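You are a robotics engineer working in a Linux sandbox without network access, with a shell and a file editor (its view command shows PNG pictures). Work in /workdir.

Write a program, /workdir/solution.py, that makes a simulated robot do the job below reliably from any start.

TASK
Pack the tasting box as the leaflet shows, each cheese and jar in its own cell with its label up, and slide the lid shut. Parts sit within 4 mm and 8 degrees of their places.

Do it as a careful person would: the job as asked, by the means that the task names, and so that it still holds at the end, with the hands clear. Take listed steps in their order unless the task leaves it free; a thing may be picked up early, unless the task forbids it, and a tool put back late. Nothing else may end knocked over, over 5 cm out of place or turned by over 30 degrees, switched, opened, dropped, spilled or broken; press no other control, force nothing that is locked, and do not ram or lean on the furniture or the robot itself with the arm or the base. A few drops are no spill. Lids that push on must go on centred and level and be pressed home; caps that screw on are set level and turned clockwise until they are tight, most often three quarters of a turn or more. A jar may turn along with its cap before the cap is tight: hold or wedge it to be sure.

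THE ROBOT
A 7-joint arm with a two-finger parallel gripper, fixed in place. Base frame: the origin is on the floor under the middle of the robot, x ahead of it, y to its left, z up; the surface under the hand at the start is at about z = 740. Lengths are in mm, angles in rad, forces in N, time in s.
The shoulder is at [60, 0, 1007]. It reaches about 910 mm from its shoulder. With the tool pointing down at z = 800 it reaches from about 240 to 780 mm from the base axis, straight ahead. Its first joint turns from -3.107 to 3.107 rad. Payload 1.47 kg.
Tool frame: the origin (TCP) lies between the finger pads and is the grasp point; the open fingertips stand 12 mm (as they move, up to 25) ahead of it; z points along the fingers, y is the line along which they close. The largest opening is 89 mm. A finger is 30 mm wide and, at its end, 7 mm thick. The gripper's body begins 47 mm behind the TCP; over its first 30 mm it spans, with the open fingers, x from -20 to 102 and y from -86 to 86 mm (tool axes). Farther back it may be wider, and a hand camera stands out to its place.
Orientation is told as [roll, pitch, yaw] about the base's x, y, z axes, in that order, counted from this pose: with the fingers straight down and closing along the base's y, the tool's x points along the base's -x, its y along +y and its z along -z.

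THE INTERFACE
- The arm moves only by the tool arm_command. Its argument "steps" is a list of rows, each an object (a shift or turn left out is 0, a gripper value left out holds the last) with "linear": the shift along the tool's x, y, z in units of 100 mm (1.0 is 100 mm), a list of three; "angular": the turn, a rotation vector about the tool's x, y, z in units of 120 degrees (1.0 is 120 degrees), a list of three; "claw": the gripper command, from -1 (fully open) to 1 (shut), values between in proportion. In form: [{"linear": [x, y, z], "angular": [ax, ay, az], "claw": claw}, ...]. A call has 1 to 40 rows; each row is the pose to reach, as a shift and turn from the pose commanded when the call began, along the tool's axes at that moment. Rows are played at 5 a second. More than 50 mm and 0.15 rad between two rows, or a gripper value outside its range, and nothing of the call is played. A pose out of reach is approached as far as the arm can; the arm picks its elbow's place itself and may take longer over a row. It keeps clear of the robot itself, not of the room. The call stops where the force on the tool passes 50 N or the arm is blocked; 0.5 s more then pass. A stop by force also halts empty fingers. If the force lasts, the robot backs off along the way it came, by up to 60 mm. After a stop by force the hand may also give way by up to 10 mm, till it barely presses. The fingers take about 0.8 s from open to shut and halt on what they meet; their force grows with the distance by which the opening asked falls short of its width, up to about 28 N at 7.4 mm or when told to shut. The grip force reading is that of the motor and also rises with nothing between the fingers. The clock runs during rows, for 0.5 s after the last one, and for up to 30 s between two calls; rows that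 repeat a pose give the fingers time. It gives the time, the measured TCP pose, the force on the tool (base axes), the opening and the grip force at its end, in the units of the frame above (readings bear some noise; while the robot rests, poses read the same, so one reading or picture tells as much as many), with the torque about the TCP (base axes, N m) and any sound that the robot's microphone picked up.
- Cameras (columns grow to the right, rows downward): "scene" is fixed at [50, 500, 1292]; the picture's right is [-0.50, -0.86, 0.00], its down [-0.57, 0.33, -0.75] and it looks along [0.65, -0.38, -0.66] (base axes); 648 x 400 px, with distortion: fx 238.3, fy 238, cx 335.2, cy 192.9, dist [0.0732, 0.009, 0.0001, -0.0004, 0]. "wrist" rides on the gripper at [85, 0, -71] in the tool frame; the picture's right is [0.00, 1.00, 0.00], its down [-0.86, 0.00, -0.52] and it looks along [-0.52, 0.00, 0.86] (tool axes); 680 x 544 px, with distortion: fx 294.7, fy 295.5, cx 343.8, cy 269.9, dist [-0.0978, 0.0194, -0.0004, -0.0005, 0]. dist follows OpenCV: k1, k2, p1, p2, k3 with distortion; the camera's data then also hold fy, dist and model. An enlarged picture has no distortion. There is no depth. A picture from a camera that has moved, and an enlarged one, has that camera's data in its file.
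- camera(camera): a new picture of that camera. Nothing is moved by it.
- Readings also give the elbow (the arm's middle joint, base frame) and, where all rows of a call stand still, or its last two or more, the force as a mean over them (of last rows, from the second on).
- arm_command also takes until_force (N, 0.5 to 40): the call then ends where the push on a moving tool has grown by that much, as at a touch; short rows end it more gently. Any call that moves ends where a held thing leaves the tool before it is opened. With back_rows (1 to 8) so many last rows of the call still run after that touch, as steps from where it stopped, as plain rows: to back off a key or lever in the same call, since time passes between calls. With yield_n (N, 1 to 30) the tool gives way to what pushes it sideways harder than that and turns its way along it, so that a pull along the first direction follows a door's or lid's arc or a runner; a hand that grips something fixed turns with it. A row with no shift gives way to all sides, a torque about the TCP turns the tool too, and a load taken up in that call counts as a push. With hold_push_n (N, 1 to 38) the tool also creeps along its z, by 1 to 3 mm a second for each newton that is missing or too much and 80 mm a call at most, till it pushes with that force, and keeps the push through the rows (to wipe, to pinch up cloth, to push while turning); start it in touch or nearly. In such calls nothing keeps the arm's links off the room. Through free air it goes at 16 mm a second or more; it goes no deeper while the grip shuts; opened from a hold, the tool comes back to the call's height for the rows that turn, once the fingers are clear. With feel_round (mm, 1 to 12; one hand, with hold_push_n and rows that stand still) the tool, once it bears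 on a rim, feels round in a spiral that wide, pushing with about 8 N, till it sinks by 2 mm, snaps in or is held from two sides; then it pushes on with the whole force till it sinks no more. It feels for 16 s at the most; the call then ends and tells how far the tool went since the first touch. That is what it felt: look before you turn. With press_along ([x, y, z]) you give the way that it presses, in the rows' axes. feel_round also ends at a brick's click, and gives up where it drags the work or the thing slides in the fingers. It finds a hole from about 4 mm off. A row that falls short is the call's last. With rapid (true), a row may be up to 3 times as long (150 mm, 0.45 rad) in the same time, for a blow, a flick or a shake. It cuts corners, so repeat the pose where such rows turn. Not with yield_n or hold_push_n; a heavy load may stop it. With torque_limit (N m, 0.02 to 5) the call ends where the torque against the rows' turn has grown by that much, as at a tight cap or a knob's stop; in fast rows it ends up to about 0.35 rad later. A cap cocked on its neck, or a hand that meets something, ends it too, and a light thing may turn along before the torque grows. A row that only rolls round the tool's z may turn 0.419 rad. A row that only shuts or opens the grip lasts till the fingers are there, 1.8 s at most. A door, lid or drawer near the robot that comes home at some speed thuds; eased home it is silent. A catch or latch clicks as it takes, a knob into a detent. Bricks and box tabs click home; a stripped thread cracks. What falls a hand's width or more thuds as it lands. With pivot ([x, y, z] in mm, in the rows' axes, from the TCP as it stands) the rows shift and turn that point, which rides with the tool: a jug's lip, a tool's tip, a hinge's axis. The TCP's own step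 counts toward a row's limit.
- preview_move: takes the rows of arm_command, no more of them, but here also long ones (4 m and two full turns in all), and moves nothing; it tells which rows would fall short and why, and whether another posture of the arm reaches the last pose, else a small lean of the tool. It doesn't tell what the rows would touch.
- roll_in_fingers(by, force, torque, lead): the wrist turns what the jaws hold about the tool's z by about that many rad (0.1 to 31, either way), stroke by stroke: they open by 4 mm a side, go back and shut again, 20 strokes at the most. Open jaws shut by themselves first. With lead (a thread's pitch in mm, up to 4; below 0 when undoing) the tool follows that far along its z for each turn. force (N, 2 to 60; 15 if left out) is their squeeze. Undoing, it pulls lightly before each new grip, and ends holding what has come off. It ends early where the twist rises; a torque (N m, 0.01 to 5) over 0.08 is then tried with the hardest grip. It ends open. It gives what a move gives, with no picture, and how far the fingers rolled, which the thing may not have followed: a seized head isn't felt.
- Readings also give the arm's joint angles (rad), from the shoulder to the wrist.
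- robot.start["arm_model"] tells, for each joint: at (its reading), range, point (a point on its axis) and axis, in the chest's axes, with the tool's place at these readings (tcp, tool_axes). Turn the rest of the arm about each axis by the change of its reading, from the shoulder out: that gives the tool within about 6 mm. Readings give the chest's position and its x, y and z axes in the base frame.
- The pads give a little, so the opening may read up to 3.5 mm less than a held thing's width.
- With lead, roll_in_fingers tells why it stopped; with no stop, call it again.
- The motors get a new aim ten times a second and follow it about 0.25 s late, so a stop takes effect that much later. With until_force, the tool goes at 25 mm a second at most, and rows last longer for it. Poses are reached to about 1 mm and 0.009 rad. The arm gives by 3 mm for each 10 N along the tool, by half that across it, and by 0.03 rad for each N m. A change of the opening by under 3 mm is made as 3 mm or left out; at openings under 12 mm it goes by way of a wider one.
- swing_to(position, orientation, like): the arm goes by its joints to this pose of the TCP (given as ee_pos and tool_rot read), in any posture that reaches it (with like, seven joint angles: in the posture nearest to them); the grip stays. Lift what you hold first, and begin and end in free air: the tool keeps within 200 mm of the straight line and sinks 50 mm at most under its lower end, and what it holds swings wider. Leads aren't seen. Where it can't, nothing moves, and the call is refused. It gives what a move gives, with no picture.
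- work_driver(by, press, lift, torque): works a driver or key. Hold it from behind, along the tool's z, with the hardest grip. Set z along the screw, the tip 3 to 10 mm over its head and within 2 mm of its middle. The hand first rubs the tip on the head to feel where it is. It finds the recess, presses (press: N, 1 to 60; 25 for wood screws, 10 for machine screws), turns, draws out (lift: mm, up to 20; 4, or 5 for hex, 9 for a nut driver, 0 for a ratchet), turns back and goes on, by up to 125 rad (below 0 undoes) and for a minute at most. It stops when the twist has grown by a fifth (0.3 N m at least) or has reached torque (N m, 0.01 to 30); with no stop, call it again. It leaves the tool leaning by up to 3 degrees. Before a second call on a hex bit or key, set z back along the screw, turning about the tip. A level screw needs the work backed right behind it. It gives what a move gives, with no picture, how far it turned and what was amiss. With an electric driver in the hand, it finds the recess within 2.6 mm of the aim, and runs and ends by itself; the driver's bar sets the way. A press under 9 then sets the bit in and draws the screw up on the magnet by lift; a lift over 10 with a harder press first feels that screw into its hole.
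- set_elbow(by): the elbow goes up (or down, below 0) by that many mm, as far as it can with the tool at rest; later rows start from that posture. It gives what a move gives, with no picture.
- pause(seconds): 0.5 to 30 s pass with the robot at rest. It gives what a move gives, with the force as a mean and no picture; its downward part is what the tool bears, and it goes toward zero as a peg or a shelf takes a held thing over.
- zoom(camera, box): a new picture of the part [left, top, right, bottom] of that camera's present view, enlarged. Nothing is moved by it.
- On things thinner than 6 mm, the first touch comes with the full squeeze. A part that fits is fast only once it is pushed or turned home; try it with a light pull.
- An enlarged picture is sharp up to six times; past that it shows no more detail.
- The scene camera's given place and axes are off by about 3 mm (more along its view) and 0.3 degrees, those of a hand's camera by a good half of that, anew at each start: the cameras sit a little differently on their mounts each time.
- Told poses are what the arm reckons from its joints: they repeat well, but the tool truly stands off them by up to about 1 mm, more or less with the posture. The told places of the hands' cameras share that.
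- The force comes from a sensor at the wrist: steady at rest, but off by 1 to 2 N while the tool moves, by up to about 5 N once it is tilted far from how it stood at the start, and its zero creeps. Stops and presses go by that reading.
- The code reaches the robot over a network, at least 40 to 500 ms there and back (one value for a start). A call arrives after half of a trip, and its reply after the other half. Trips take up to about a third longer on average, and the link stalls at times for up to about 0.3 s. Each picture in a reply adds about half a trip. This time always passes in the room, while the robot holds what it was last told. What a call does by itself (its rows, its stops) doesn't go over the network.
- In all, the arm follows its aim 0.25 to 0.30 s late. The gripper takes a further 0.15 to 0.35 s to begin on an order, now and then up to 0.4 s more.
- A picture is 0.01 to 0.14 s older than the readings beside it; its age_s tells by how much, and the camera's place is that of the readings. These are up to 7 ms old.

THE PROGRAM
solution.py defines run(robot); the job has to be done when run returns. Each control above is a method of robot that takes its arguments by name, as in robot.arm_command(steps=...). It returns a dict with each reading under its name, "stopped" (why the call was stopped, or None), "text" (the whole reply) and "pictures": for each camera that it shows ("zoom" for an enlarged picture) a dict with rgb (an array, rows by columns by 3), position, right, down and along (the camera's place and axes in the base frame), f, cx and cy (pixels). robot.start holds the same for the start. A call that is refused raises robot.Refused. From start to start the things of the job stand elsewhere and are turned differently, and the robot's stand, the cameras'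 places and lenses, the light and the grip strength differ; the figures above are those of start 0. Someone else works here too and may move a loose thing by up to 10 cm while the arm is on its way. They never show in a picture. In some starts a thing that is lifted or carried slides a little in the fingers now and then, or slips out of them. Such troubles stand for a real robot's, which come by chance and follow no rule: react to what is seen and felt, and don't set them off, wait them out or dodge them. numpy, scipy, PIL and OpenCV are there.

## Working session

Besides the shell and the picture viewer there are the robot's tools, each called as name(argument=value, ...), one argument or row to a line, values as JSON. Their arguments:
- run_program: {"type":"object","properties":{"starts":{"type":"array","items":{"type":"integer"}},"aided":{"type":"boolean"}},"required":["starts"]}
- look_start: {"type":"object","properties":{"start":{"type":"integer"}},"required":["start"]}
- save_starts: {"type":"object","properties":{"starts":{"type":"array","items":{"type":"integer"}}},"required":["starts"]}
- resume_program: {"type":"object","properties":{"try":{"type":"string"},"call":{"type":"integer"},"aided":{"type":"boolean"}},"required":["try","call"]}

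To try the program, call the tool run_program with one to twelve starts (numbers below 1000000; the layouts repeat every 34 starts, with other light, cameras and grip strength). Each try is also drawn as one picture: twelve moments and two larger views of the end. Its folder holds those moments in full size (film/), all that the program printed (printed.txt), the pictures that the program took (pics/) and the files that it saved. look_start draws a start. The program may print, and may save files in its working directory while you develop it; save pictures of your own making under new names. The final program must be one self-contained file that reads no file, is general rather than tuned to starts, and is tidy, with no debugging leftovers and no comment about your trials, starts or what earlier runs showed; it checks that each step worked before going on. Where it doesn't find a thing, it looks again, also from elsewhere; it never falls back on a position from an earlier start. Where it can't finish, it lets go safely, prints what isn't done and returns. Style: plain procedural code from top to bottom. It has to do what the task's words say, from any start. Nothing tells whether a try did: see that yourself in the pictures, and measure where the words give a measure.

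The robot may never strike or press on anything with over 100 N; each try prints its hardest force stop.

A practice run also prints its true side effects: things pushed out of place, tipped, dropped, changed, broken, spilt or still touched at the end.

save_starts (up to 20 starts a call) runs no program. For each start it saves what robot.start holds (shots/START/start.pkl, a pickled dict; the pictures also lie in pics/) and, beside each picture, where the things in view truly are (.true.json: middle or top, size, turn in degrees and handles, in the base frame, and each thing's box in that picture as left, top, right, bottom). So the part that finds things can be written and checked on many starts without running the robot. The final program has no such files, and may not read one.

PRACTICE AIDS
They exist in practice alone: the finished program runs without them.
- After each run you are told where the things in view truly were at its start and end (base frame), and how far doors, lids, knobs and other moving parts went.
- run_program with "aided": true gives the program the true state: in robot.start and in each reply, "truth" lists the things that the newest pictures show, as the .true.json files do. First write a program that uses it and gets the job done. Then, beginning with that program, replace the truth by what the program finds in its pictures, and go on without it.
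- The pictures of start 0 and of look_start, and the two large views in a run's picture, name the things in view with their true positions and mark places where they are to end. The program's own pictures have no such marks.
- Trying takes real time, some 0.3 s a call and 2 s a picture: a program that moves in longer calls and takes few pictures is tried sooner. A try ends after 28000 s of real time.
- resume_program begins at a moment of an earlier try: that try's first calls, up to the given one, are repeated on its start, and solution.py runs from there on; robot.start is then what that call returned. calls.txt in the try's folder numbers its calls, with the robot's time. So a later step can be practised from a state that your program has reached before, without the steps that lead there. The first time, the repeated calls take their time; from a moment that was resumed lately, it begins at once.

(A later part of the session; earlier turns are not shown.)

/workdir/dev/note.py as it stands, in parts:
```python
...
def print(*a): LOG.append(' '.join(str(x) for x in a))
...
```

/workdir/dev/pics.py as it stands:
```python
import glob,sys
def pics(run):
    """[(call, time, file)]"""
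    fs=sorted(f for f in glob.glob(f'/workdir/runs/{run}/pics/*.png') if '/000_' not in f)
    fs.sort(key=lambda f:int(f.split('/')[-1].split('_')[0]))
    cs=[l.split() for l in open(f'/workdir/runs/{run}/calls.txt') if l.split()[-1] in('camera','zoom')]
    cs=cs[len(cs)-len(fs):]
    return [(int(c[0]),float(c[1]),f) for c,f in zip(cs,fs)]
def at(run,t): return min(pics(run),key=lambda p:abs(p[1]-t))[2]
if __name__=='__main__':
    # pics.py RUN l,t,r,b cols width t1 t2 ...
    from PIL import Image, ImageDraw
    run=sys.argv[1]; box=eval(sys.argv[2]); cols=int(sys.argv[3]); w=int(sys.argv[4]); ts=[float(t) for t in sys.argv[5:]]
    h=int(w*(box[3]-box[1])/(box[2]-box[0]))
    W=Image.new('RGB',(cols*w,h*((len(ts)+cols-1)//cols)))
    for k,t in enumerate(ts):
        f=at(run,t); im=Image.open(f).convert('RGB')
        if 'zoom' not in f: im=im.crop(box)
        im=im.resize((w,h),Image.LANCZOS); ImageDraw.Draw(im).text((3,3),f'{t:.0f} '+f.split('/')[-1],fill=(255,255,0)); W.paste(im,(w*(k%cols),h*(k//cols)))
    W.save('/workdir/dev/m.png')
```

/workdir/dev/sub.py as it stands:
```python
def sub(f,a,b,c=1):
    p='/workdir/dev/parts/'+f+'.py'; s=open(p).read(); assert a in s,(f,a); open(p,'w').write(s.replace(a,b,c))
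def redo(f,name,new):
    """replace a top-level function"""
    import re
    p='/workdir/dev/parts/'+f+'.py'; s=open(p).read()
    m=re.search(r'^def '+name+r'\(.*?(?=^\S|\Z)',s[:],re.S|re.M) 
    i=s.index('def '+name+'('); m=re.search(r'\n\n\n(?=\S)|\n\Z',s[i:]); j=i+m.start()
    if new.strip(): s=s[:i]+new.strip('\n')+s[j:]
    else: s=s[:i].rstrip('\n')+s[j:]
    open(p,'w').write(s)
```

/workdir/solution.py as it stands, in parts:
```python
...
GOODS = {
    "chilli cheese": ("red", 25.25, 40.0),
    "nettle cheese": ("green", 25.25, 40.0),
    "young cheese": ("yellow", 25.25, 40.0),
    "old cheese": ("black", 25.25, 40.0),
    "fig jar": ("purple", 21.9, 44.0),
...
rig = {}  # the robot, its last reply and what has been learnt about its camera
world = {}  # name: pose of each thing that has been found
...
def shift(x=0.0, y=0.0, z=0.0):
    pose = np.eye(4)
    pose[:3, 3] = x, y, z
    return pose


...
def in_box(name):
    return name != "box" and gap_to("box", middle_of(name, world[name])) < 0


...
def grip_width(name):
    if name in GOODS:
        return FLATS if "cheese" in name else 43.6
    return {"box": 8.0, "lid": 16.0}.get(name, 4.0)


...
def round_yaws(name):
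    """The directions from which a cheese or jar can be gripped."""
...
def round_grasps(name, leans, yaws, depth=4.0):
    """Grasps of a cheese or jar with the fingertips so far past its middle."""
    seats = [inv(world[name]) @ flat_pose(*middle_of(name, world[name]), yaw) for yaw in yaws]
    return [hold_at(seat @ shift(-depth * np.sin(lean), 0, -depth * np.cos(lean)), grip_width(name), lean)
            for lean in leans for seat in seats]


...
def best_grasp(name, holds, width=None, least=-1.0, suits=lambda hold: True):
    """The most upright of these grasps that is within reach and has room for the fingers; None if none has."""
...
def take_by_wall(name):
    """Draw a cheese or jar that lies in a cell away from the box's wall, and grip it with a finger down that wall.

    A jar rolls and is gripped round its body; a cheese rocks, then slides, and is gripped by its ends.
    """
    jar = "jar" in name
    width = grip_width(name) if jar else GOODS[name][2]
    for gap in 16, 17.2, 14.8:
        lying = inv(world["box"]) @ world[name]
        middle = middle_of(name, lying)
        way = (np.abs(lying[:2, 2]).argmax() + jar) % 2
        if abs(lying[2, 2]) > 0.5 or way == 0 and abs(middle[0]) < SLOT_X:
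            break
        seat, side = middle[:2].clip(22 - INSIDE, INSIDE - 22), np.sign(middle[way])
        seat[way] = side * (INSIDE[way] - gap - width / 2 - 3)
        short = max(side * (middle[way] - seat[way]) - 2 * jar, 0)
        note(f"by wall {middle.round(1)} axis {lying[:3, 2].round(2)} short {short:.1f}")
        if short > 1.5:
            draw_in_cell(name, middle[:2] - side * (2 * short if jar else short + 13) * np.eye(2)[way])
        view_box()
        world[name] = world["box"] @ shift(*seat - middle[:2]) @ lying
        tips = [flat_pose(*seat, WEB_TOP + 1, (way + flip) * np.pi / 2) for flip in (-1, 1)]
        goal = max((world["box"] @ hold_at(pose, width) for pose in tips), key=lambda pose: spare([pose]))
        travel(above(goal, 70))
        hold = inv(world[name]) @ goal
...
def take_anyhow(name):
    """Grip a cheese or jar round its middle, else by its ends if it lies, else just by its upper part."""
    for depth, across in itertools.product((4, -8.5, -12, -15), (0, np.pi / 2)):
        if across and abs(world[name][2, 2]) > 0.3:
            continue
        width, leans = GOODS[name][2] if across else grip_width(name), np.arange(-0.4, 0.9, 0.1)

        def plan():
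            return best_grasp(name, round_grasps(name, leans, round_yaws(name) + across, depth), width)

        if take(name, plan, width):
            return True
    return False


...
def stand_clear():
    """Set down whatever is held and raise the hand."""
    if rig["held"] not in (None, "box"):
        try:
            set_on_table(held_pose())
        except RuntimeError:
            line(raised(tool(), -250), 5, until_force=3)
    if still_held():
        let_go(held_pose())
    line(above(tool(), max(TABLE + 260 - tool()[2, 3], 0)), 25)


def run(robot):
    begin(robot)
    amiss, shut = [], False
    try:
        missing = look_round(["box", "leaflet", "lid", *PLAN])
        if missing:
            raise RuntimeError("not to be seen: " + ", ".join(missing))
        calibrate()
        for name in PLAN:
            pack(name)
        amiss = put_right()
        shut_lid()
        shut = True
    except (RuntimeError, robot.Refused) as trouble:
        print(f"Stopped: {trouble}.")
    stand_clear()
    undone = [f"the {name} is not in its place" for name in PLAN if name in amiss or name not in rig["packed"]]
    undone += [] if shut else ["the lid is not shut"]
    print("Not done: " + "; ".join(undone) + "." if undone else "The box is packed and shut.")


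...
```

resume_program(
  try="062_start1014",
  call=224,
  aided=true,
)

```text
start 1014: the program ran to its end; ended at 782 s after 117 calls; force stops 0; side effects: none; picture: runs/066_start1014/film.png
truly, at the start (base frame, mm): open tasting box middle [503.0, 207.0, 773.0], turned -117.0 degrees; cross divider middle [549.0, 490.0, 761.0], turned -86.0 degrees; cross divider middle [554.0, 430.0, 761.0], turned -86.0 degrees; baby chilli cheese middle [429.0, 651.0, 760.0], turned 145.0 degrees; mini fig jam jar middle [361.0, 420.0, 762.0], turned 72.0 degrees; baby nettle cheese middle [307.0, 703.0, 760.0], turned -66.0 degrees; baby young cheese middle [412.0, 543.0, 760.0], turned 170.0 degrees; mini mustard jar middle [326.0, 322.0, 762.0], turned -91.0 degrees; baby old cheese middle [285.0, 593.0, 760.0], turned -148.0 degrees; sliding box lid middle [465.0, -122.0, 763.0], turned 91.0 degrees; lid rest middle [444.0, -87.0, 747.0], turned -70.0 degrees
truly, at the end (base frame, mm): open tasting box middle [505.0, 205.0, 773.0], turned -118.0 degrees; cross divider middle [519.0, 232.0, 760.0], turned -111.0 degrees; cross divider middle [490.0, 177.0, 760.0], turned -117.0 degrees; baby chilli cheese middle [561.0, 245.0, 765.0], turned 86.0 degrees; mini fig jam jar middle [506.0, 265.0, 767.0], turned 63.0 degrees; baby nettle cheese middle [503.0, 134.0, 765.0], turned -49.0 degrees; baby young cheese middle [412.0, 543.0, 760.0], turned 170.0 degrees; mini mustard jar middle [326.0, 322.0, 762.0], turned -91.0 degrees; baby old cheese middle [285.0, 593.0, 760.0], turned -148.0 degrees; sliding box lid middle [465.0, -122.0, 763.0], turned 91.0 degrees; leaflet middle [753.0, 209.0, 873.0], turned -97.0 degrees; divider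 block middle [552.0, 460.0, 748.0], turned -86.0 degrees; lid rest middle [444.0, -87.0, 747.0], turned -70.0 degrees
Stopped there is no way to grip the fig jar
```

resume_program(
  try="062_start1026",
  call=139,
  aided=true,
)

```text
start 1026: the program ran to its end; ended at 617 s after 146 calls; force stops 0; side effects: none; picture: runs/067_start1026/film.png
truly, at the start (base frame, mm): open tasting box middle [209.0, -418.0, 773.0], turned 172.0 degrees; cross divider middle [472.0, -558.0, 761.0], turned -165.0 degrees; cross divider middle [415.0, -573.0, 761.0], turned -165.0 degrees; baby chilli cheese middle [466.0, -247.0, 760.0], turned 147.0 degrees; mini fig jam jar middle [369.0, -341.0, 762.0], turned 124.0 degrees; baby nettle cheese middle [418.0, -446.0, 760.0], turned 142.0 degrees; baby young cheese middle [268.0, -557.0, 760.0], turned -114.0 degrees; mini mustard jar middle [619.0, -418.0, 762.0], turned 157.0 degrees; baby old cheese middle [271.0, -282.0, 760.0], turned 38.0 degrees; sliding box lid middle [-42.0, -322.0, 763.0], turned -163.0 degrees; lid rest middle [-61.0, -284.0, 747.0], turned 145.0 degrees; leaflet middle [122.0, -728.0, 873.0], turned 173.0 degrees
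truly, at the end (base frame, mm): open tasting box middle [211.0, -417.0, 773.0], turned 173.0 degrees; cross divider middle [180.0, -413.0, 760.0], turned 173.0 degrees; cross divider middle [243.0, -420.0, 760.0], turned 174.0 degrees; baby chilli cheese middle [271.0, -458.0, 765.0], turned 108.0 degrees; mini fig jam jar middle [209.0, -447.0, 767.0], turned 170.0 degrees; baby nettle cheese middle [147.0, -443.0, 765.0], turned 61.0 degrees; baby young cheese middle [268.0, -557.0, 760.0], turned -114.0 degrees; mini mustard jar middle [619.0, -418.0, 762.0], turned 157.0 degrees; baby old cheese middle [271.0, -282.0, 760.0], turned 38.0 degrees; sliding box lid middle [-42.0, -322.0, 763.0], turned -163.0 degrees; divider block middle [444.0, -566.0, 748.0], turned -165.0 degrees; lid rest middle [-61.0, -284.0, 747.0], turned 145.0 degrees
done {'first divider': np.float64(0.18400316322101418), 'second divider': np.float64(0.16326602504781818), 'ch
```

```bash
cd /workdir; for r in 066_start1014 067_start1026; do echo == $r; cut -d'|' -f1 runs/$r/log.txt | grep -v "any way\|spot box\|stop stopped\|sits" | cut -c1-150 | sed -n 1,30p; done; grep "bad grip\|not by wall" runs/066_start1014/log.txt | cut -c1-220
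```

```text
== 066_start1014
[544] slid box 0.60 -> 0.60 by 0  
[564] calibrated [0.21, 0.5021, -2.1452, -0.0017, -0.0014, -0.0009] rms 0.22 n 4  
[580] nearby fig jar q 0.51 ([500.8, 283.8, 766.8], [79.54, -37.7, 72.09]) 
[608] by wall [-66.8 -18.   29.9] axis [-0.06  0.99  0.14] short 13.6  
[627] pressing ([-0.3, -0.5, 5.8], [0.22, 0.12, -0.22]) 
[631] drawn ([-25.0, 0.5, 5.3], [-0.0, 0.58, -0.33]) 
[649] bad grip  
[651] not by wall ([-0.4, -0.2, 0.4], [0.29, -0.28, -0.25]) 
[673] nearby fig jar q 0.54 ([495.5, 275.7, 770.4], [80.35, 73.96, 52.62]) 
[673] by wall [-55.9 -19.   31.4] axis [0.01 1.   0.05] short 3.9  
[690] pressing ([-0.1, -0.2, 8.7], [-0.18, 0.0, -0.28]) 
[694] drawn ([-4.7, 0.3, 8.3], [-0.18, 0.4, -0.33]) 
[712] bad grip  
[714] not by wall ([-0.5, 0.1, 0.3], [-0.29, -0.17, -0.03]) 
[736] nearby fig jar q 0.55 ([532.3, 251.3, 771.0], [93.22, -69.59, -119.87]) 
[736] by wall [-53.6 -19.3  30.6] axis [ 0.01 -1.   -0.02] short 0.0  
[759] not by wall ([0.7, -0.9, -21.6], [0.23, -0.22, 0.22]) 
[781] nearby fig jar q 0.60 ([492.7, 270.9, 770.1], [85.51, 80.87, 59.49]) 
Stopped there is no way to grip the fig jar
== 067_start1026
[334] slid box 0.50 -> 0.50 by 0  
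[352] calibrated [-0.416, -0.0002, -2.9486, -0.0022, 0.0004, 0.0004] rms 0.20 n 4  
[367] nearby fig jar q 0.59 ([276.0, -400.1, 768.8], [-79.58, 65.88, 1.6]) 
[389] by wall [-60.8 -45.7  30.4] axis [-0.02 -1.    0.07] short 7.6  
[405] pressing ([-0.2, -0.1, 6.7], [0.23, -0.17, 0.18]) 
[408] drawn ([-15.1, 0.2, 6.3], [0.11, -0.17, 0.06]) 
[443] set down ([-1.1, -1.3, 0.6], [0.09, -0.15, 0.0]) 
[465] nearby fig jar q 0.74 ([356.6, -455.0, 763.0], [-179.9, 90.0, 158.32]) 
[484] take fig jar [570.15, -0.96, 780.07, 0.61, -0.29, 0.41]  
[518] set down ([0.4, 1.7, 0.9], [0.29, -0.23, 0.19]) 
[543] nearby fig jar q 0.74 ([385.0, -462.3, 740.0], [-0.0, 0.0, 0.0]) 
[579] take fig jar [565.16, -0.96, 796.97, 0.05, 0.0, -0.0]  
[608] goods down ([-0.6, -0.6, 0.0], [0.26, -0.15, 141.86]) 
done {'first divider': np.float64(0.18400316322101418), 'second divider': np.float64(0.16326602504781818), 'chilli cheese': np.float64(0.5396384176742
[649] bad grip  |F 0.0 1.3 3.1 T -0.02 0.05 0.0 w 37.6 16.6  
[651] not by wall ([-0.4, -0.2, 0.4], [0.29, -0.28, -0.25]) |F -0.3 -0.7 -0.1 T -0.1 0.04 0.0 w 50.1 0.0  
[712] bad grip  |F 0.8 2.6 2.9 T 0.03 0.07 0.02 w 38.4 17.9  
[714] not by wall ([-0.5, 0.1, 0.3], [-0.29, -0.17, -0.03]) |F 0.2 -1.1 -0.5 T -0.04 0.08 -0.01 w 49.7 0.1  
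[759] not by wall ([0.7, -0.9, -21.6], [0.23, -0.22, 0.22]) |F 0.6 0.2 1.4 T -0.05 0.07 0.0 w 49.7 0.1 stopped in row 7: the force on the tool changed by as much a 
```

```bash
cd /workdir && cat > dev/e.py <<'E'
exec(open('/workdir/dev/sub.py').read())
sub('g_pack','''    A jar rolls and is gripped round its body; a cheese rocks, then slides, and is gripped by its ends.
    """
    jar = "jar" in name
    width = grip_width(name) if jar else GOODS[name][2]
''','''    A cheese rocks, then slides, and is gripped by its ends. A jar rolls, and is as wide at the dividers' height.
    """
    jar, width = "jar" in name, 40.0
''')
sub('g_pack','''        short = max(side * (middle[way] - seat[way]) - 2 * jar, 0)
''','''        short = side * (middle[way] - seat[way])
''')
sub('g_pack','''    """Grip a cheese or jar round its middle, else by its ends if it lies, else just by its upper part."""
''','''    """Grip a cheese or jar round its middle, else by its ends if it lies, else just by its upper part."""
    offsets = (0, 11, -11) if in_box(name) and world[name][2, 2] < -0.97 else (0,)
''')
sub('g_pack','''            return best_grasp(name, round_grasps(name, leans, round_yaws(name) + across, depth), width)
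''','''            holds = round_grasps(name, leans, round_yaws(name) + across, depth)
            return best_grasp(name, [hold @ shift(offset) for hold in holds for offset in offsets], width)
''')
sub('z_run','''    except (RuntimeError, robot.Refused) as trouble:
''','''    except (RuntimeError, ValueError, cv2.error, robot.Refused) as trouble:
''')
sub('z_run','''        except RuntimeError:
''','''        except (RuntimeError, rig["robot"].Refused):
''')
E
python3 dev/e.py && python3 dev/final.py && cp -r dev/parts dev/parts_068 && cp solution.py dev/final_068.py; grep -n "note\|trial\|start [0-9]" solution.py | head
```

```text
2378 lines; 0 over 120; 120 longest
726:        def errors(trial):
727:            misses = np.concatenate([edge_errors(match, nudged(start, trial)) for match in matches]) / (0.25 * reach)
728:            return np.concatenate([np.sign(misses) * np.sqrt(np.log1p(misses ** 2)), trial / freedom])
```

run_program(
  starts=[115,116,117,118,119,120,121,122,123,124,125,126],
)

```text
start 115: the program ran to its end; ended at 773 s after 428 calls; force stops 0; side effects: none; picture: runs/068_start115/film.png
truly, at the start (base frame, mm): open tasting box middle [493.0, 152.0, 773.0], turned -104.0 degrees; cross divider middle [608.0, 391.0, 761.0], turned -98.0 degrees; cross divider middle [600.0, 332.0, 761.0], turned -98.0 degrees; baby chilli cheese middle [525.0, 592.0, 760.0], turned -116.0 degrees; mini fig jam jar middle [656.0, 501.0, 762.0], turned 115.0 degrees; baby nettle cheese middle [375.0, 543.0, 760.0], turned -153.0 degrees; baby young cheese middle [425.0, 333.0, 760.0], turned -76.0 degrees; mini mustard jar middle [506.0, 482.0, 762.0], turned 113.0 degrees; baby old cheese middle [343.0, 281.0, 760.0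], turned -68.0 degrees; sliding box lid middle [451.0, -138.0, 764.0], turned 17.0 degrees
truly, at the end (base frame, mm): open tasting box middle [494.0, 156.0, 773.0], turned -104.0 degrees; sliding box lid middle [493.0, 152.0, 803.0], turned -104.0 degrees; divider block middle [604.0, 361.0, 748.0], turned -95.0 degrees; leaflet middle [830.0, 229.0, 873.0], turned -100.0 degrees; lid rest middle [408.0, -138.0, 747.0], turned -82.0 degrees
The box is packed and shut.

start 116: the program ran to its end; ended at 570 s after 332 calls; force stops 0; side effects: none; picture: runs/068_start116/film.png
truly, at the start (base frame, mm): open tasting box middle [558.0, 108.0, 773.0], turned -89.0 degrees; cross divider middle [641.0, 357.0, 761.0], turned -84.0 degrees; cross divider middle [647.0, 298.0, 761.0], turned -84.0 degrees; baby chilli cheese middle [490.0, 298.0, 760.0], turned 177.0 degrees; mini fig jam jar middle [703.0, 178.0, 762.0], turned 75.0 degrees; baby nettle cheese middle [636.0, 450.0, 760.0], turned -145.0 degrees; baby young cheese middle [403.0, 87.0, 760.0], turned 146.0 degrees; mini mustard jar middle [425.0, 200.0, 762.0], turned 115.0 degrees; baby old cheese middle [395.0, 303.0, 760.0], turned -87.0 degrees; sliding box lid middle [582.0, -117.0, 749.0], turned 94.0 degrees; divider block middle [644.0, 327.0, 748.0], turned -84.0 degrees
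truly, at the end (base frame, mm): open tasting box middle [560.0, 109.0, 773.0], turned -89.0 degrees; sliding box lid middle [560.0, 105.0, 803.0], turned -89.0 degrees; divider block middle [644.0, 327.0, 748.0], turned -84.0 degrees; leaflet middle [904.0, 79.0, 873.0], turned -90.0 degrees; lid rest middle [450.0, -190.0, 747.0], turned -90.0 degrees
The box is packed and shut.

start 117: the program ran to its end; ended at 603 s after 336 calls; force stops 0; side effects: none; picture: runs/068_start117/film.png
truly, at the start (base frame, mm): open tasting box middle [566.0, -40.0, 773.0], turned 5.0 degrees; cross divider middle [681.0, 334.0, 761.0], turned -104.0 degrees; cross divider middle [666.0, 276.0, 761.0], turned -104.0 degrees; baby chilli cheese middle [715.0, 460.0, 760.0], turned 67.0 degrees; mini fig jam jar middle [521.0, 132.0, 762.0], turned -13.0 degrees; baby nettle cheese middle [633.0, 133.0, 760.0], turned 170.0 degrees; baby young cheese middle [555.0, 219.0, 760.0], turned -167.0 degrees; mini mustard jar middle [420.0, 523.0, 762.0], turned -17.0 degrees; baby old cheese middle [430.0, 324.0, 760.0], turned -60.0 degrees; sliding box lid middle [568.0, -321.0, 757.0], turned -126.0 degrees; lid rest middle [487.0, -259.0, 747.0], turned -120.0 degrees; divider block middle [674.0, 305.0, 748.0], turned -104.0 degrees
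truly, at the end (base frame, mm): open tasting box middle [447.0, -79.0, 773.0], turned 5.0 degrees; sliding box lid middle [451.0, -78.0, 803.0], turned 5.0 degrees; lid rest middle [487.0, -259.0, 747.0], turned -120.0 degrees
The box is packed and shut.

start 118: the program ran to its end; ended at 503 s after 295 calls; force stops 0; side effects: none; picture: runs/068_start118/film.png
truly, at the start (base frame, mm): open tasting box middle [471.0, 263.0, 773.0], turned -90.0 degrees; cross divider middle [586.0, 526.0, 761.0], turned -89.0 degrees; cross divider middle [587.0, 466.0, 761.0], turned -89.0 degrees; baby chilli cheese middle [311.0, 638.0, 760.0], turned 116.0 degrees; mini fig jam jar middle [639.0, 392.0, 762.0], turned -171.0 degrees; baby nettle cheese middle [397.0, 656.0, 760.0], turned -106.0 degrees; baby young cheese middle [302.0, 301.0, 760.0], turned 73.0 degrees; mini mustard jar middle [341.0, 535.0, 762.0], turned -50.0 degrees; baby old cheese middle [356.0, 449.0, 760.0], turned 174.0 degrees; sliding box lid middle [463.0, 36.0, 758.0], turned -35.0 degrees
truly, at the end (base frame, mm): open tasting box middle [471.0, 264.0, 773.0], turned -90.0 degrees; sliding box lid middle [471.0, 261.0, 803.0], turned -90.0 degrees; divider block middle [586.0, 496.0, 748.0], turned -89.0 degrees; leaflet middle [794.0, 364.0, 873.0], turned -93.0 degrees; lid rest middle [329.0, -12.0, 747.0], turned -110.0 degrees
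The box is packed and shut.

start 119: the program ran to its end; ended at 559 s after 298 calls; force stops 0; side effects: none; picture: runs/068_start119/film.png
truly, at the start (base frame, mm): open tasting box middle [540.0, 91.0, 773.0], turned 141.0 degrees; cross divider middle [680.0, 445.0, 761.0], turned -95.0 degrees; cross divider middle [675.0, 386.0, 761.0], turned -95.0 degrees; baby chilli cheese middle [406.0, 558.0, 760.0], turned 176.0 degrees; mini fig jam jar middle [579.0, 285.0, 762.0], turned 91.0 degrees; baby nettle cheese middle [493.0, 486.0, 760.0], turned 20.0 degrees; baby young cheese middle [676.0, 279.0, 760.0], turned 61.0 degrees; mini mustard jar middle [492.0, 574.0, 762.0], turned -18.0 degrees; baby old cheese middle [449.0, 284.0, 760.0], turned -95.0 degrees; sliding box lid middle [592.0, -222.0, 758.0], turned 61.0 degrees
truly, at the end (base frame, mm): open tasting box middle [542.0, 91.0, 773.0], turned 141.0 degrees; sliding box lid middle [539.0, 93.0, 803.0], turned 141.0 degrees; lid rest middle [526.0, -151.0, 747.0], turned -127.0 degrees; leaflet middle [892.0, 248.0, 873.0], turned -91.0 degrees; divider block middle [677.0, 416.0, 748.0], turned -95.0 degrees
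The box is packed and shut.

start 120: the program ran to its end; ended at 531 s after 297 calls; force stops 0; side effects: none; picture: runs/068_start120/film.png
truly, at the start (base frame, mm): open tasting box middle [473.0, 126.0, 773.0], turned 95.0 degrees; cross divider middle [537.0, 424.0, 761.0], turned -99.0 degrees; cross divider middle [528.0, 365.0, 761.0], turned -99.0 degrees; baby chilli cheese middle [322.0, 383.0, 760.0], turned -78.0 degrees; mini fig jam jar middle [345.0, 72.0, 762.0], turned 44.0 degrees; baby nettle cheese middle [417.0, 575.0, 760.0], turned 15.0 degrees; baby young cheese middle [312.0, 299.0, 760.0], turned 11.0 degrees; mini mustard jar middle [291.0, 530.0, 762.0], turned -95.0 degrees; baby old cheese middle [536.0, 286.0, 760.0], turned -93.0 degrees; sliding box lid middle [464.0, -145.0, 758.0], turned -63.0 degrees; lid rest middle [360.0, -134.0, 747.0], turned -113.0 degrees; leaflet middle [746.0, 76.0, 873.0], turned -92.0 degrees
truly, at the end (base frame, mm): open tasting box middle [474.0, 125.0, 773.0], turned 96.0 degrees; sliding box lid middle [474.0, 128.0, 803.0], turned 96.0 degrees; leaflet middle [746.0, 76.0, 873.0], turned -92.0 degrees; divider block middle [533.0, 395.0, 748.0], turned -99.0 degrees; lid rest middle [360.0, -134.0, 747.0], turned -113.0 degrees
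The box is packed and shut.

start 121: the program ran to its end; ended at 835 s after 446 calls; force stops 0; side effects: none; picture: runs/068_start121/film.png
truly, at the start (base frame, mm): open tasting box middle [479.0, -8.0, 773.0], turned -91.0 degrees; cross divider middle [375.0, 369.0, 761.0], turned -71.0 degrees; cross divider middle [395.0, 312.0, 761.0], turned -71.0 degrees; baby chilli cheese middle [238.0, 340.0, 760.0], turned -3.0 degrees; mini fig jam jar middle [305.0, 108.0, 762.0], turned 62.0 degrees; baby nettle cheese middle [418.0, 174.0, 760.0], turned 117.0 degrees; baby young cheese middle [520.0, 458.0, 760.0], turned 164.0 degrees; mini mustard jar middle [455.0, 588.0, 762.0], turned 71.0 degrees; baby old cheese middle [272.0, 21.0, 760.0], turned -51.0 degrees; sliding box lid middle [318.0, -263.0, 762.0], turned -127.0 degrees; divider block middle [385.0, 341.0, 748.0], turned -71.0 degrees
truly, at the end (base frame, mm): open tasting box middle [480.0, -8.0, 773.0], turned -91.0 degrees; sliding box lid middle [481.0, -12.0, 803.0], turned -91.0 degrees; leaflet middle [715.0, 43.0, 873.0], turned -98.0 degrees; lid rest middle [264.0, -203.0, 747.0], turned -99.0 degrees; divider block middle [386.0, 339.0, 748.0], turned -71.0 degrees
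The box is packed and shut.

start 122: the program ran to its end; ended at 744 s after 395 calls; force stops 0; side effects: none; picture: runs/068_start122/film.png
truly, at the start (base frame, mm): open tasting box middle [587.0, 115.0, 773.0], turned -2.0 degrees; cross divider middle [492.0, 326.0, 761.0], turned -66.0 degrees; cross divider middle [516.0, 271.0, 761.0], turned -66.0 degrees; baby chilli cheese middle [460.0, 561.0, 760.0], turned -82.0 degrees; mini fig jam jar middle [659.0, 296.0, 762.0], turned -118.0 degrees; baby nettle cheese middle [647.0, 564.0, 760.0], turned 13.0 degrees; baby young cheese middle [375.0, 19.0, 760.0], turned 158.0 degrees; mini mustard jar middle [405.0, 628.0, 762.0], turned 91.0 degrees; baby old cheese middle [395.0, 154.0, 760.0], turned 135.0 degrees; sliding box lid middle [502.0, -159.0, 763.0], turned -154.0 degrees; lid rest middle [487.0, -130.0, 747.0], turned -119.0 degrees
truly, at the end (base frame, mm): open tasting box middle [585.0, 117.0, 773.0], turned -73.0 degrees; sliding box lid middle [585.0, 113.0, 803.0], turned -73.0 degrees; divider block middle [504.0, 299.0, 748.0], turned -66.0 degrees; leaflet middle [845.0, 217.0, 873.0], turned -87.0 degrees; lid rest middle [487.0, -130.0, 747.0], turned -119.0 degrees
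The box is packed and shut.

start 123: the program ran to its end; ended at 682 s after 350 calls; force stops 0; side effects: none; picture: runs/068_start123/film.png
truly, at the start (base frame, mm): open tasting box middle [560.0, 252.0, 773.0], turned -167.0 degrees; cross divider middle [591.0, 517.0, 761.0], turned -99.0 degrees; cross divider middle [581.0, 458.0, 761.0], turned -99.0 degrees; baby chilli cheese middle [411.0, 558.0, 760.0], turned 47.0 degrees; mini fig jam jar middle [349.0, 636.0, 762.0], turned -99.0 degrees; baby nettle cheese middle [474.0, 661.0, 760.0], turned 50.0 degrees; baby young cheese middle [458.0, 446.0, 760.0], turned 57.0 degrees; mini mustard jar middle [561.0, 606.0, 762.0], turned 137.0 degrees; baby old cheese middle [370.0, 370.0, 760.0], turned -3.0 degrees; sliding box lid middle [566.0, -19.0, 761.0], turned -79.0 degrees
truly, at the end (base frame, mm): open tasting box middle [564.0, 250.0, 773.0], turned -167.0 degrees; sliding box lid middle [560.0, 250.0, 803.0], turned -167.0 degrees; leaflet middle [810.0, 225.0, 873.0], turned -83.0 degrees; divider block middle [586.0, 487.0, 748.0], turned -99.0 degrees; lid rest middle [491.0, -14.0, 747.0], turned -106.0 degrees
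The box is packed and shut.

start 124: the program ran to its end; ended at 568 s after 310 calls; force stops 0; side effects: none; picture: runs/068_start124/film.png
truly, at the start (base frame, mm): open tasting box middle [544.0, 112.0, 773.0], turned 177.0 degrees; cross divider middle [609.0, 354.0, 761.0], turned -96.0 degrees; cross divider middle [603.0, 294.0, 761.0], turned -96.0 degrees; baby chilli cheese middle [256.0, 152.0, 760.0], turned 62.0 degrees; mini fig jam jar middle [576.0, 439.0, 762.0], turned -141.0 degrees; baby nettle cheese middle [372.0, 449.0, 760.0], turned -44.0 degrees; baby young cheese middle [336.0, 546.0, 760.0], turned 124.0 degrees; mini mustard jar middle [386.0, 365.0, 762.0], turned 62.0 degrees; baby old cheese middle [348.0, 201.0, 760.0], turned 169.0 degrees; sliding box lid middle [434.0, -127.0, 763.0], turned -179.0 degrees; lid rest middle [406.0, -180.0, 747.0], turned -93.0 degrees; leaflet middle [808.0, 133.0, 873.0], turned -89.0 degrees; divider block middle [606.0, 324.0, 748.0], turned -96.0 degrees
truly, at the end (base frame, mm): open tasting box middle [549.0, 114.0, 773.0], turned 177.0 degrees; sliding box lid middle [546.0, 114.0, 803.0], turned 177.0 degrees; leaflet middle [808.0, 133.0, 873.0], turned -89.0 degrees; divider block middle [606.0, 324.0, 748.0], turned -96.0 degrees; lid rest middle [406.0, -180.0, 747.0], turned -93.0 degrees
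The box is packed and shut.

start 125: the program ran to its end; ended at 408 s after 164 calls; force stops 0; side effects: none; picture: runs/068_start125/film.png
truly, at the start (base frame, mm): open tasting box middle [496.0, 40.0, 773.0], turned -74.0 degrees; cross divider middle [540.0, 371.0, 761.0], turned -105.0 degrees; cross divider middle [525.0, 313.0, 761.0], turned -105.0 degrees; baby chilli cheese middle [446.0, 559.0, 760.0], turned 157.0 degrees; mini fig jam jar middle [563.0, 498.0, 762.0], turned 156.0 degrees; baby nettle cheese middle [545.0, 206.0, 760.0], turned -102.0 degrees; baby young cheese middle [258.0, 72.0, 760.0], turned 119.0 degrees; mini mustard jar middle [275.0, 406.0, 762.0], turned 122.0 degrees; baby old cheese middle [332.0, 279.0, 760.0], turned 10.0 degrees; sliding box lid middle [282.0, -123.0, 761.0], turned 103.0 degrees; divider block middle [532.0, 342.0, 748.0], turned -105.0 degrees
truly, at the end (base frame, mm): open tasting box middle [497.0, 41.0, 773.0], turned -74.0 degrees; cross divider middle [469.0, 169.0, 742.0], turned -89.0 degrees; cross divider middle [506.0, 11.0, 760.0], turned -74.0 degrees; baby chilli cheese middle [446.0, 559.0, 760.0], turned 157.0 degrees; mini fig jam jar middle [563.0, 498.0, 762.0], turned 156.0 degrees; baby nettle cheese middle [545.0, 206.0, 760.0], turned -102.0 degrees; baby young cheese middle [258.0, 72.0, 760.0], turned 119.0 degrees; mini mustard jar middle [275.0, 406.0, 762.0], turned 122.0 degrees; baby old cheese middle [332.0, 279.0, 760.0], turned 10.0 degrees; sliding box lid middle [282.0, -123.0, 761.0], turned 103.0 degrees
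Stopped: there is no way to grip the second divider.
Not done: the second divider is not in its place; the chilli cheese is not in its place; the nettle cheese is not in its place; the fig jar is not in its place; the young cheese is not in its place; the old cheese is not in its place; the mustard jar is not in its place; the lid is not shut.

start 126: the program ran to its end; ended at 562 s after 324 calls; force stops 0; side effects: none; picture: runs/068_start126/film.png
truly, at the start (base frame, mm): open tasting box middle [546.0, 108.0, 773.0], turned -1.0 degrees; cross divider middle [565.0, 375.0, 761.0], turned -110.0 degrees; cross divider middle [545.0, 319.0, 761.0], turned -110.0 degrees; baby chilli cheese middle [362.0, 599.0, 760.0], turned -110.0 degrees; mini fig jam jar middle [351.0, 504.0, 762.0], turned 18.0 degrees; baby nettle cheese middle [404.0, 250.0, 760.0], turned -172.0 degrees; baby young cheese middle [303.0, 304.0, 760.0], turned -127.0 degrees; mini mustard jar middle [684.0, 472.0, 762.0], turned 82.0 degrees; baby old cheese middle [371.0, 131.0, 760.0], turned 40.0 degrees; sliding box lid middle [346.0, -27.0, 765.0], turned 96.0 degrees
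truly, at the end (base frame, mm): open tasting box middle [528.0, 108.0, 773.0], turned -71.0 degrees; sliding box lid middle [529.0, 105.0, 803.0], turned -71.0 degrees; leaflet middle [803.0, 91.0, 873.0], turned -89.0 degrees; divider block middle [556.0, 348.0, 748.0], turned -110.0 degrees; lid rest middle [370.0, -76.0, 747.0], turned -75.0 degrees
The box is packed and shut.
```

```bash
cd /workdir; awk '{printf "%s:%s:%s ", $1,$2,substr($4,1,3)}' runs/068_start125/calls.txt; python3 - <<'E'
import sys; sys.path.insert(0,'dev')
from pics import *
from PIL import Image, ImageDraw
P=pics('068_start125'); P=[p for p in P if p[1]>140]; print(); print(len(P))
P=P[::max(1,len(P)//30)][:35]
W=Image.new('RGB',(7*272,5*218))
for k,(c,t,f) in enumerate(P):
    im=Image.open(f).convert('RGB').resize((272,218),Image.LANCZOS); ImageDraw.Draw(im).text((3,3),f'{c} {t:.0f}',fill=(255,255,0)); W.paste(im,(272*(k%7),218*(k//7)))
W.save('dev/m.png')
E
```

```text
1:1.4:arm 2:6.8:arm 3:7.1:cam 4:10.2:arm 5:10.5:cam 6:13.5:arm 7:13.8:cam 8:16.8:arm 9:17.1:cam 10:20.1:arm 11:22.1:swi 12:22.3:cam 13:52.4:arm 14:54.5:swi 15:54.8:zoo 16:58.5:arm 17:58.8:zoo 18:63.1:arm 19:63.4:zoo 20:67.6:arm 21:67.9:zoo 22:72.2:arm 23:72.5:zoo 24:77.8:arm 25:79.5:arm 26:79.8:zoo 27:82.2:arm 28:83.4:arm 29:85.6:arm 30:85.9:cam 31:87.9:arm 32:89.8:arm 33:94.3:arm 34:94.5:cam 35:96.6:arm 36:97.8:arm 37:99.0:arm 38:100.2:arm 39:102.2:arm 40:105.3:arm 41:105.6:cam 42:107.0:arm 43:108.2:arm 44:112.2:arm 45:114.0:arm 46:116.9:arm 47:117.1:cam 48:120.9:arm 49:122.9:arm 50:123.2:zoo 51:125.6:arm 52:126.8:arm 53:128.0:arm 54:129.3:arm 55:131.5:arm 56:131.8:cam 57:133.7:arm 58:135.9:arm 59:139.8:arm 60:141.9:arm 61:142.2:cam 62:146.6:arm 63:146.9:cam 64:151.1:arm 65:151.4:cam 66:155.6:arm 67:155.9:cam 68:162.7:arm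 69:162.9:cam 70:165.9:arm 71:167.7:swi 72:167.9:cam 73:172.3:arm 74:172.6:cam 75:175.7:arm 76:175.9:cam 77:179.0:arm 78:180.8:swi 79:181.1:cam 80:196.8:arm 81:198.5:swi 82:198.8:zoo 83:201.2:arm 84:202.4:arm 85:203.6:arm 86:204.8:arm 87:207.0:arm 88:208.6:arm 89:211.2:arm 90:219.4:arm 91:221.2:arm 92:222.8:arm 93:225.0:arm 94:226.6:arm 95:229.2:arm 96:232.3:arm 97:234.2:swi 98:236.1:arm 99:236.4:cam 100:240.6:arm 101:240.9:cam 102:245.2:arm 103:245.5:cam 104:249.7:arm 105:251.3:swi 106:251.6:cam 107:258.7:arm 108:259.0:cam 109:262.0:arm 110:262.2:cam 111:265.3:arm 112:265.6:cam 113:268.6:arm 114:270.8:swi 115:271.1:cam 116:286.1:arm 117:289.0:arm 118:290.8:swi 119:291.1:zoo 120:293.5:arm 121:294.6:arm 122:296.8:arm 123:298.9:arm 124:301.6:arm 125:305.9:arm 126:310.7:arm 127:312.7:arm 128:317.8:arm 129:320.2:arm 130:322.6:arm 131:328.1:arm 132:331.5:swi 133:337.0:arm 134:338.9:arm 135:339.2:cam 136:343.4:arm 137:343.7:cam 138:347.8:arm 139:348.1:cam 140:352.4:arm 141:352.6:cam 142:359.6:arm 143:359.9:cam 144:362.9:arm 145:363.2:cam 146:367.6:arm 147:367.9:cam 148:370.9:arm 149:372.7:swi 150:373.0:cam 151:376.0:arm 152:376.2:cam 153:385.0:arm 154:385.3:cam 155:388.3:arm 156:388.6:cam 157:391.6:arm 158:391.9:cam 159:394.9:arm 160:395.2:cam 161:398.2:arm 162:398.5:cam 163:408.1:arm 
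33
```

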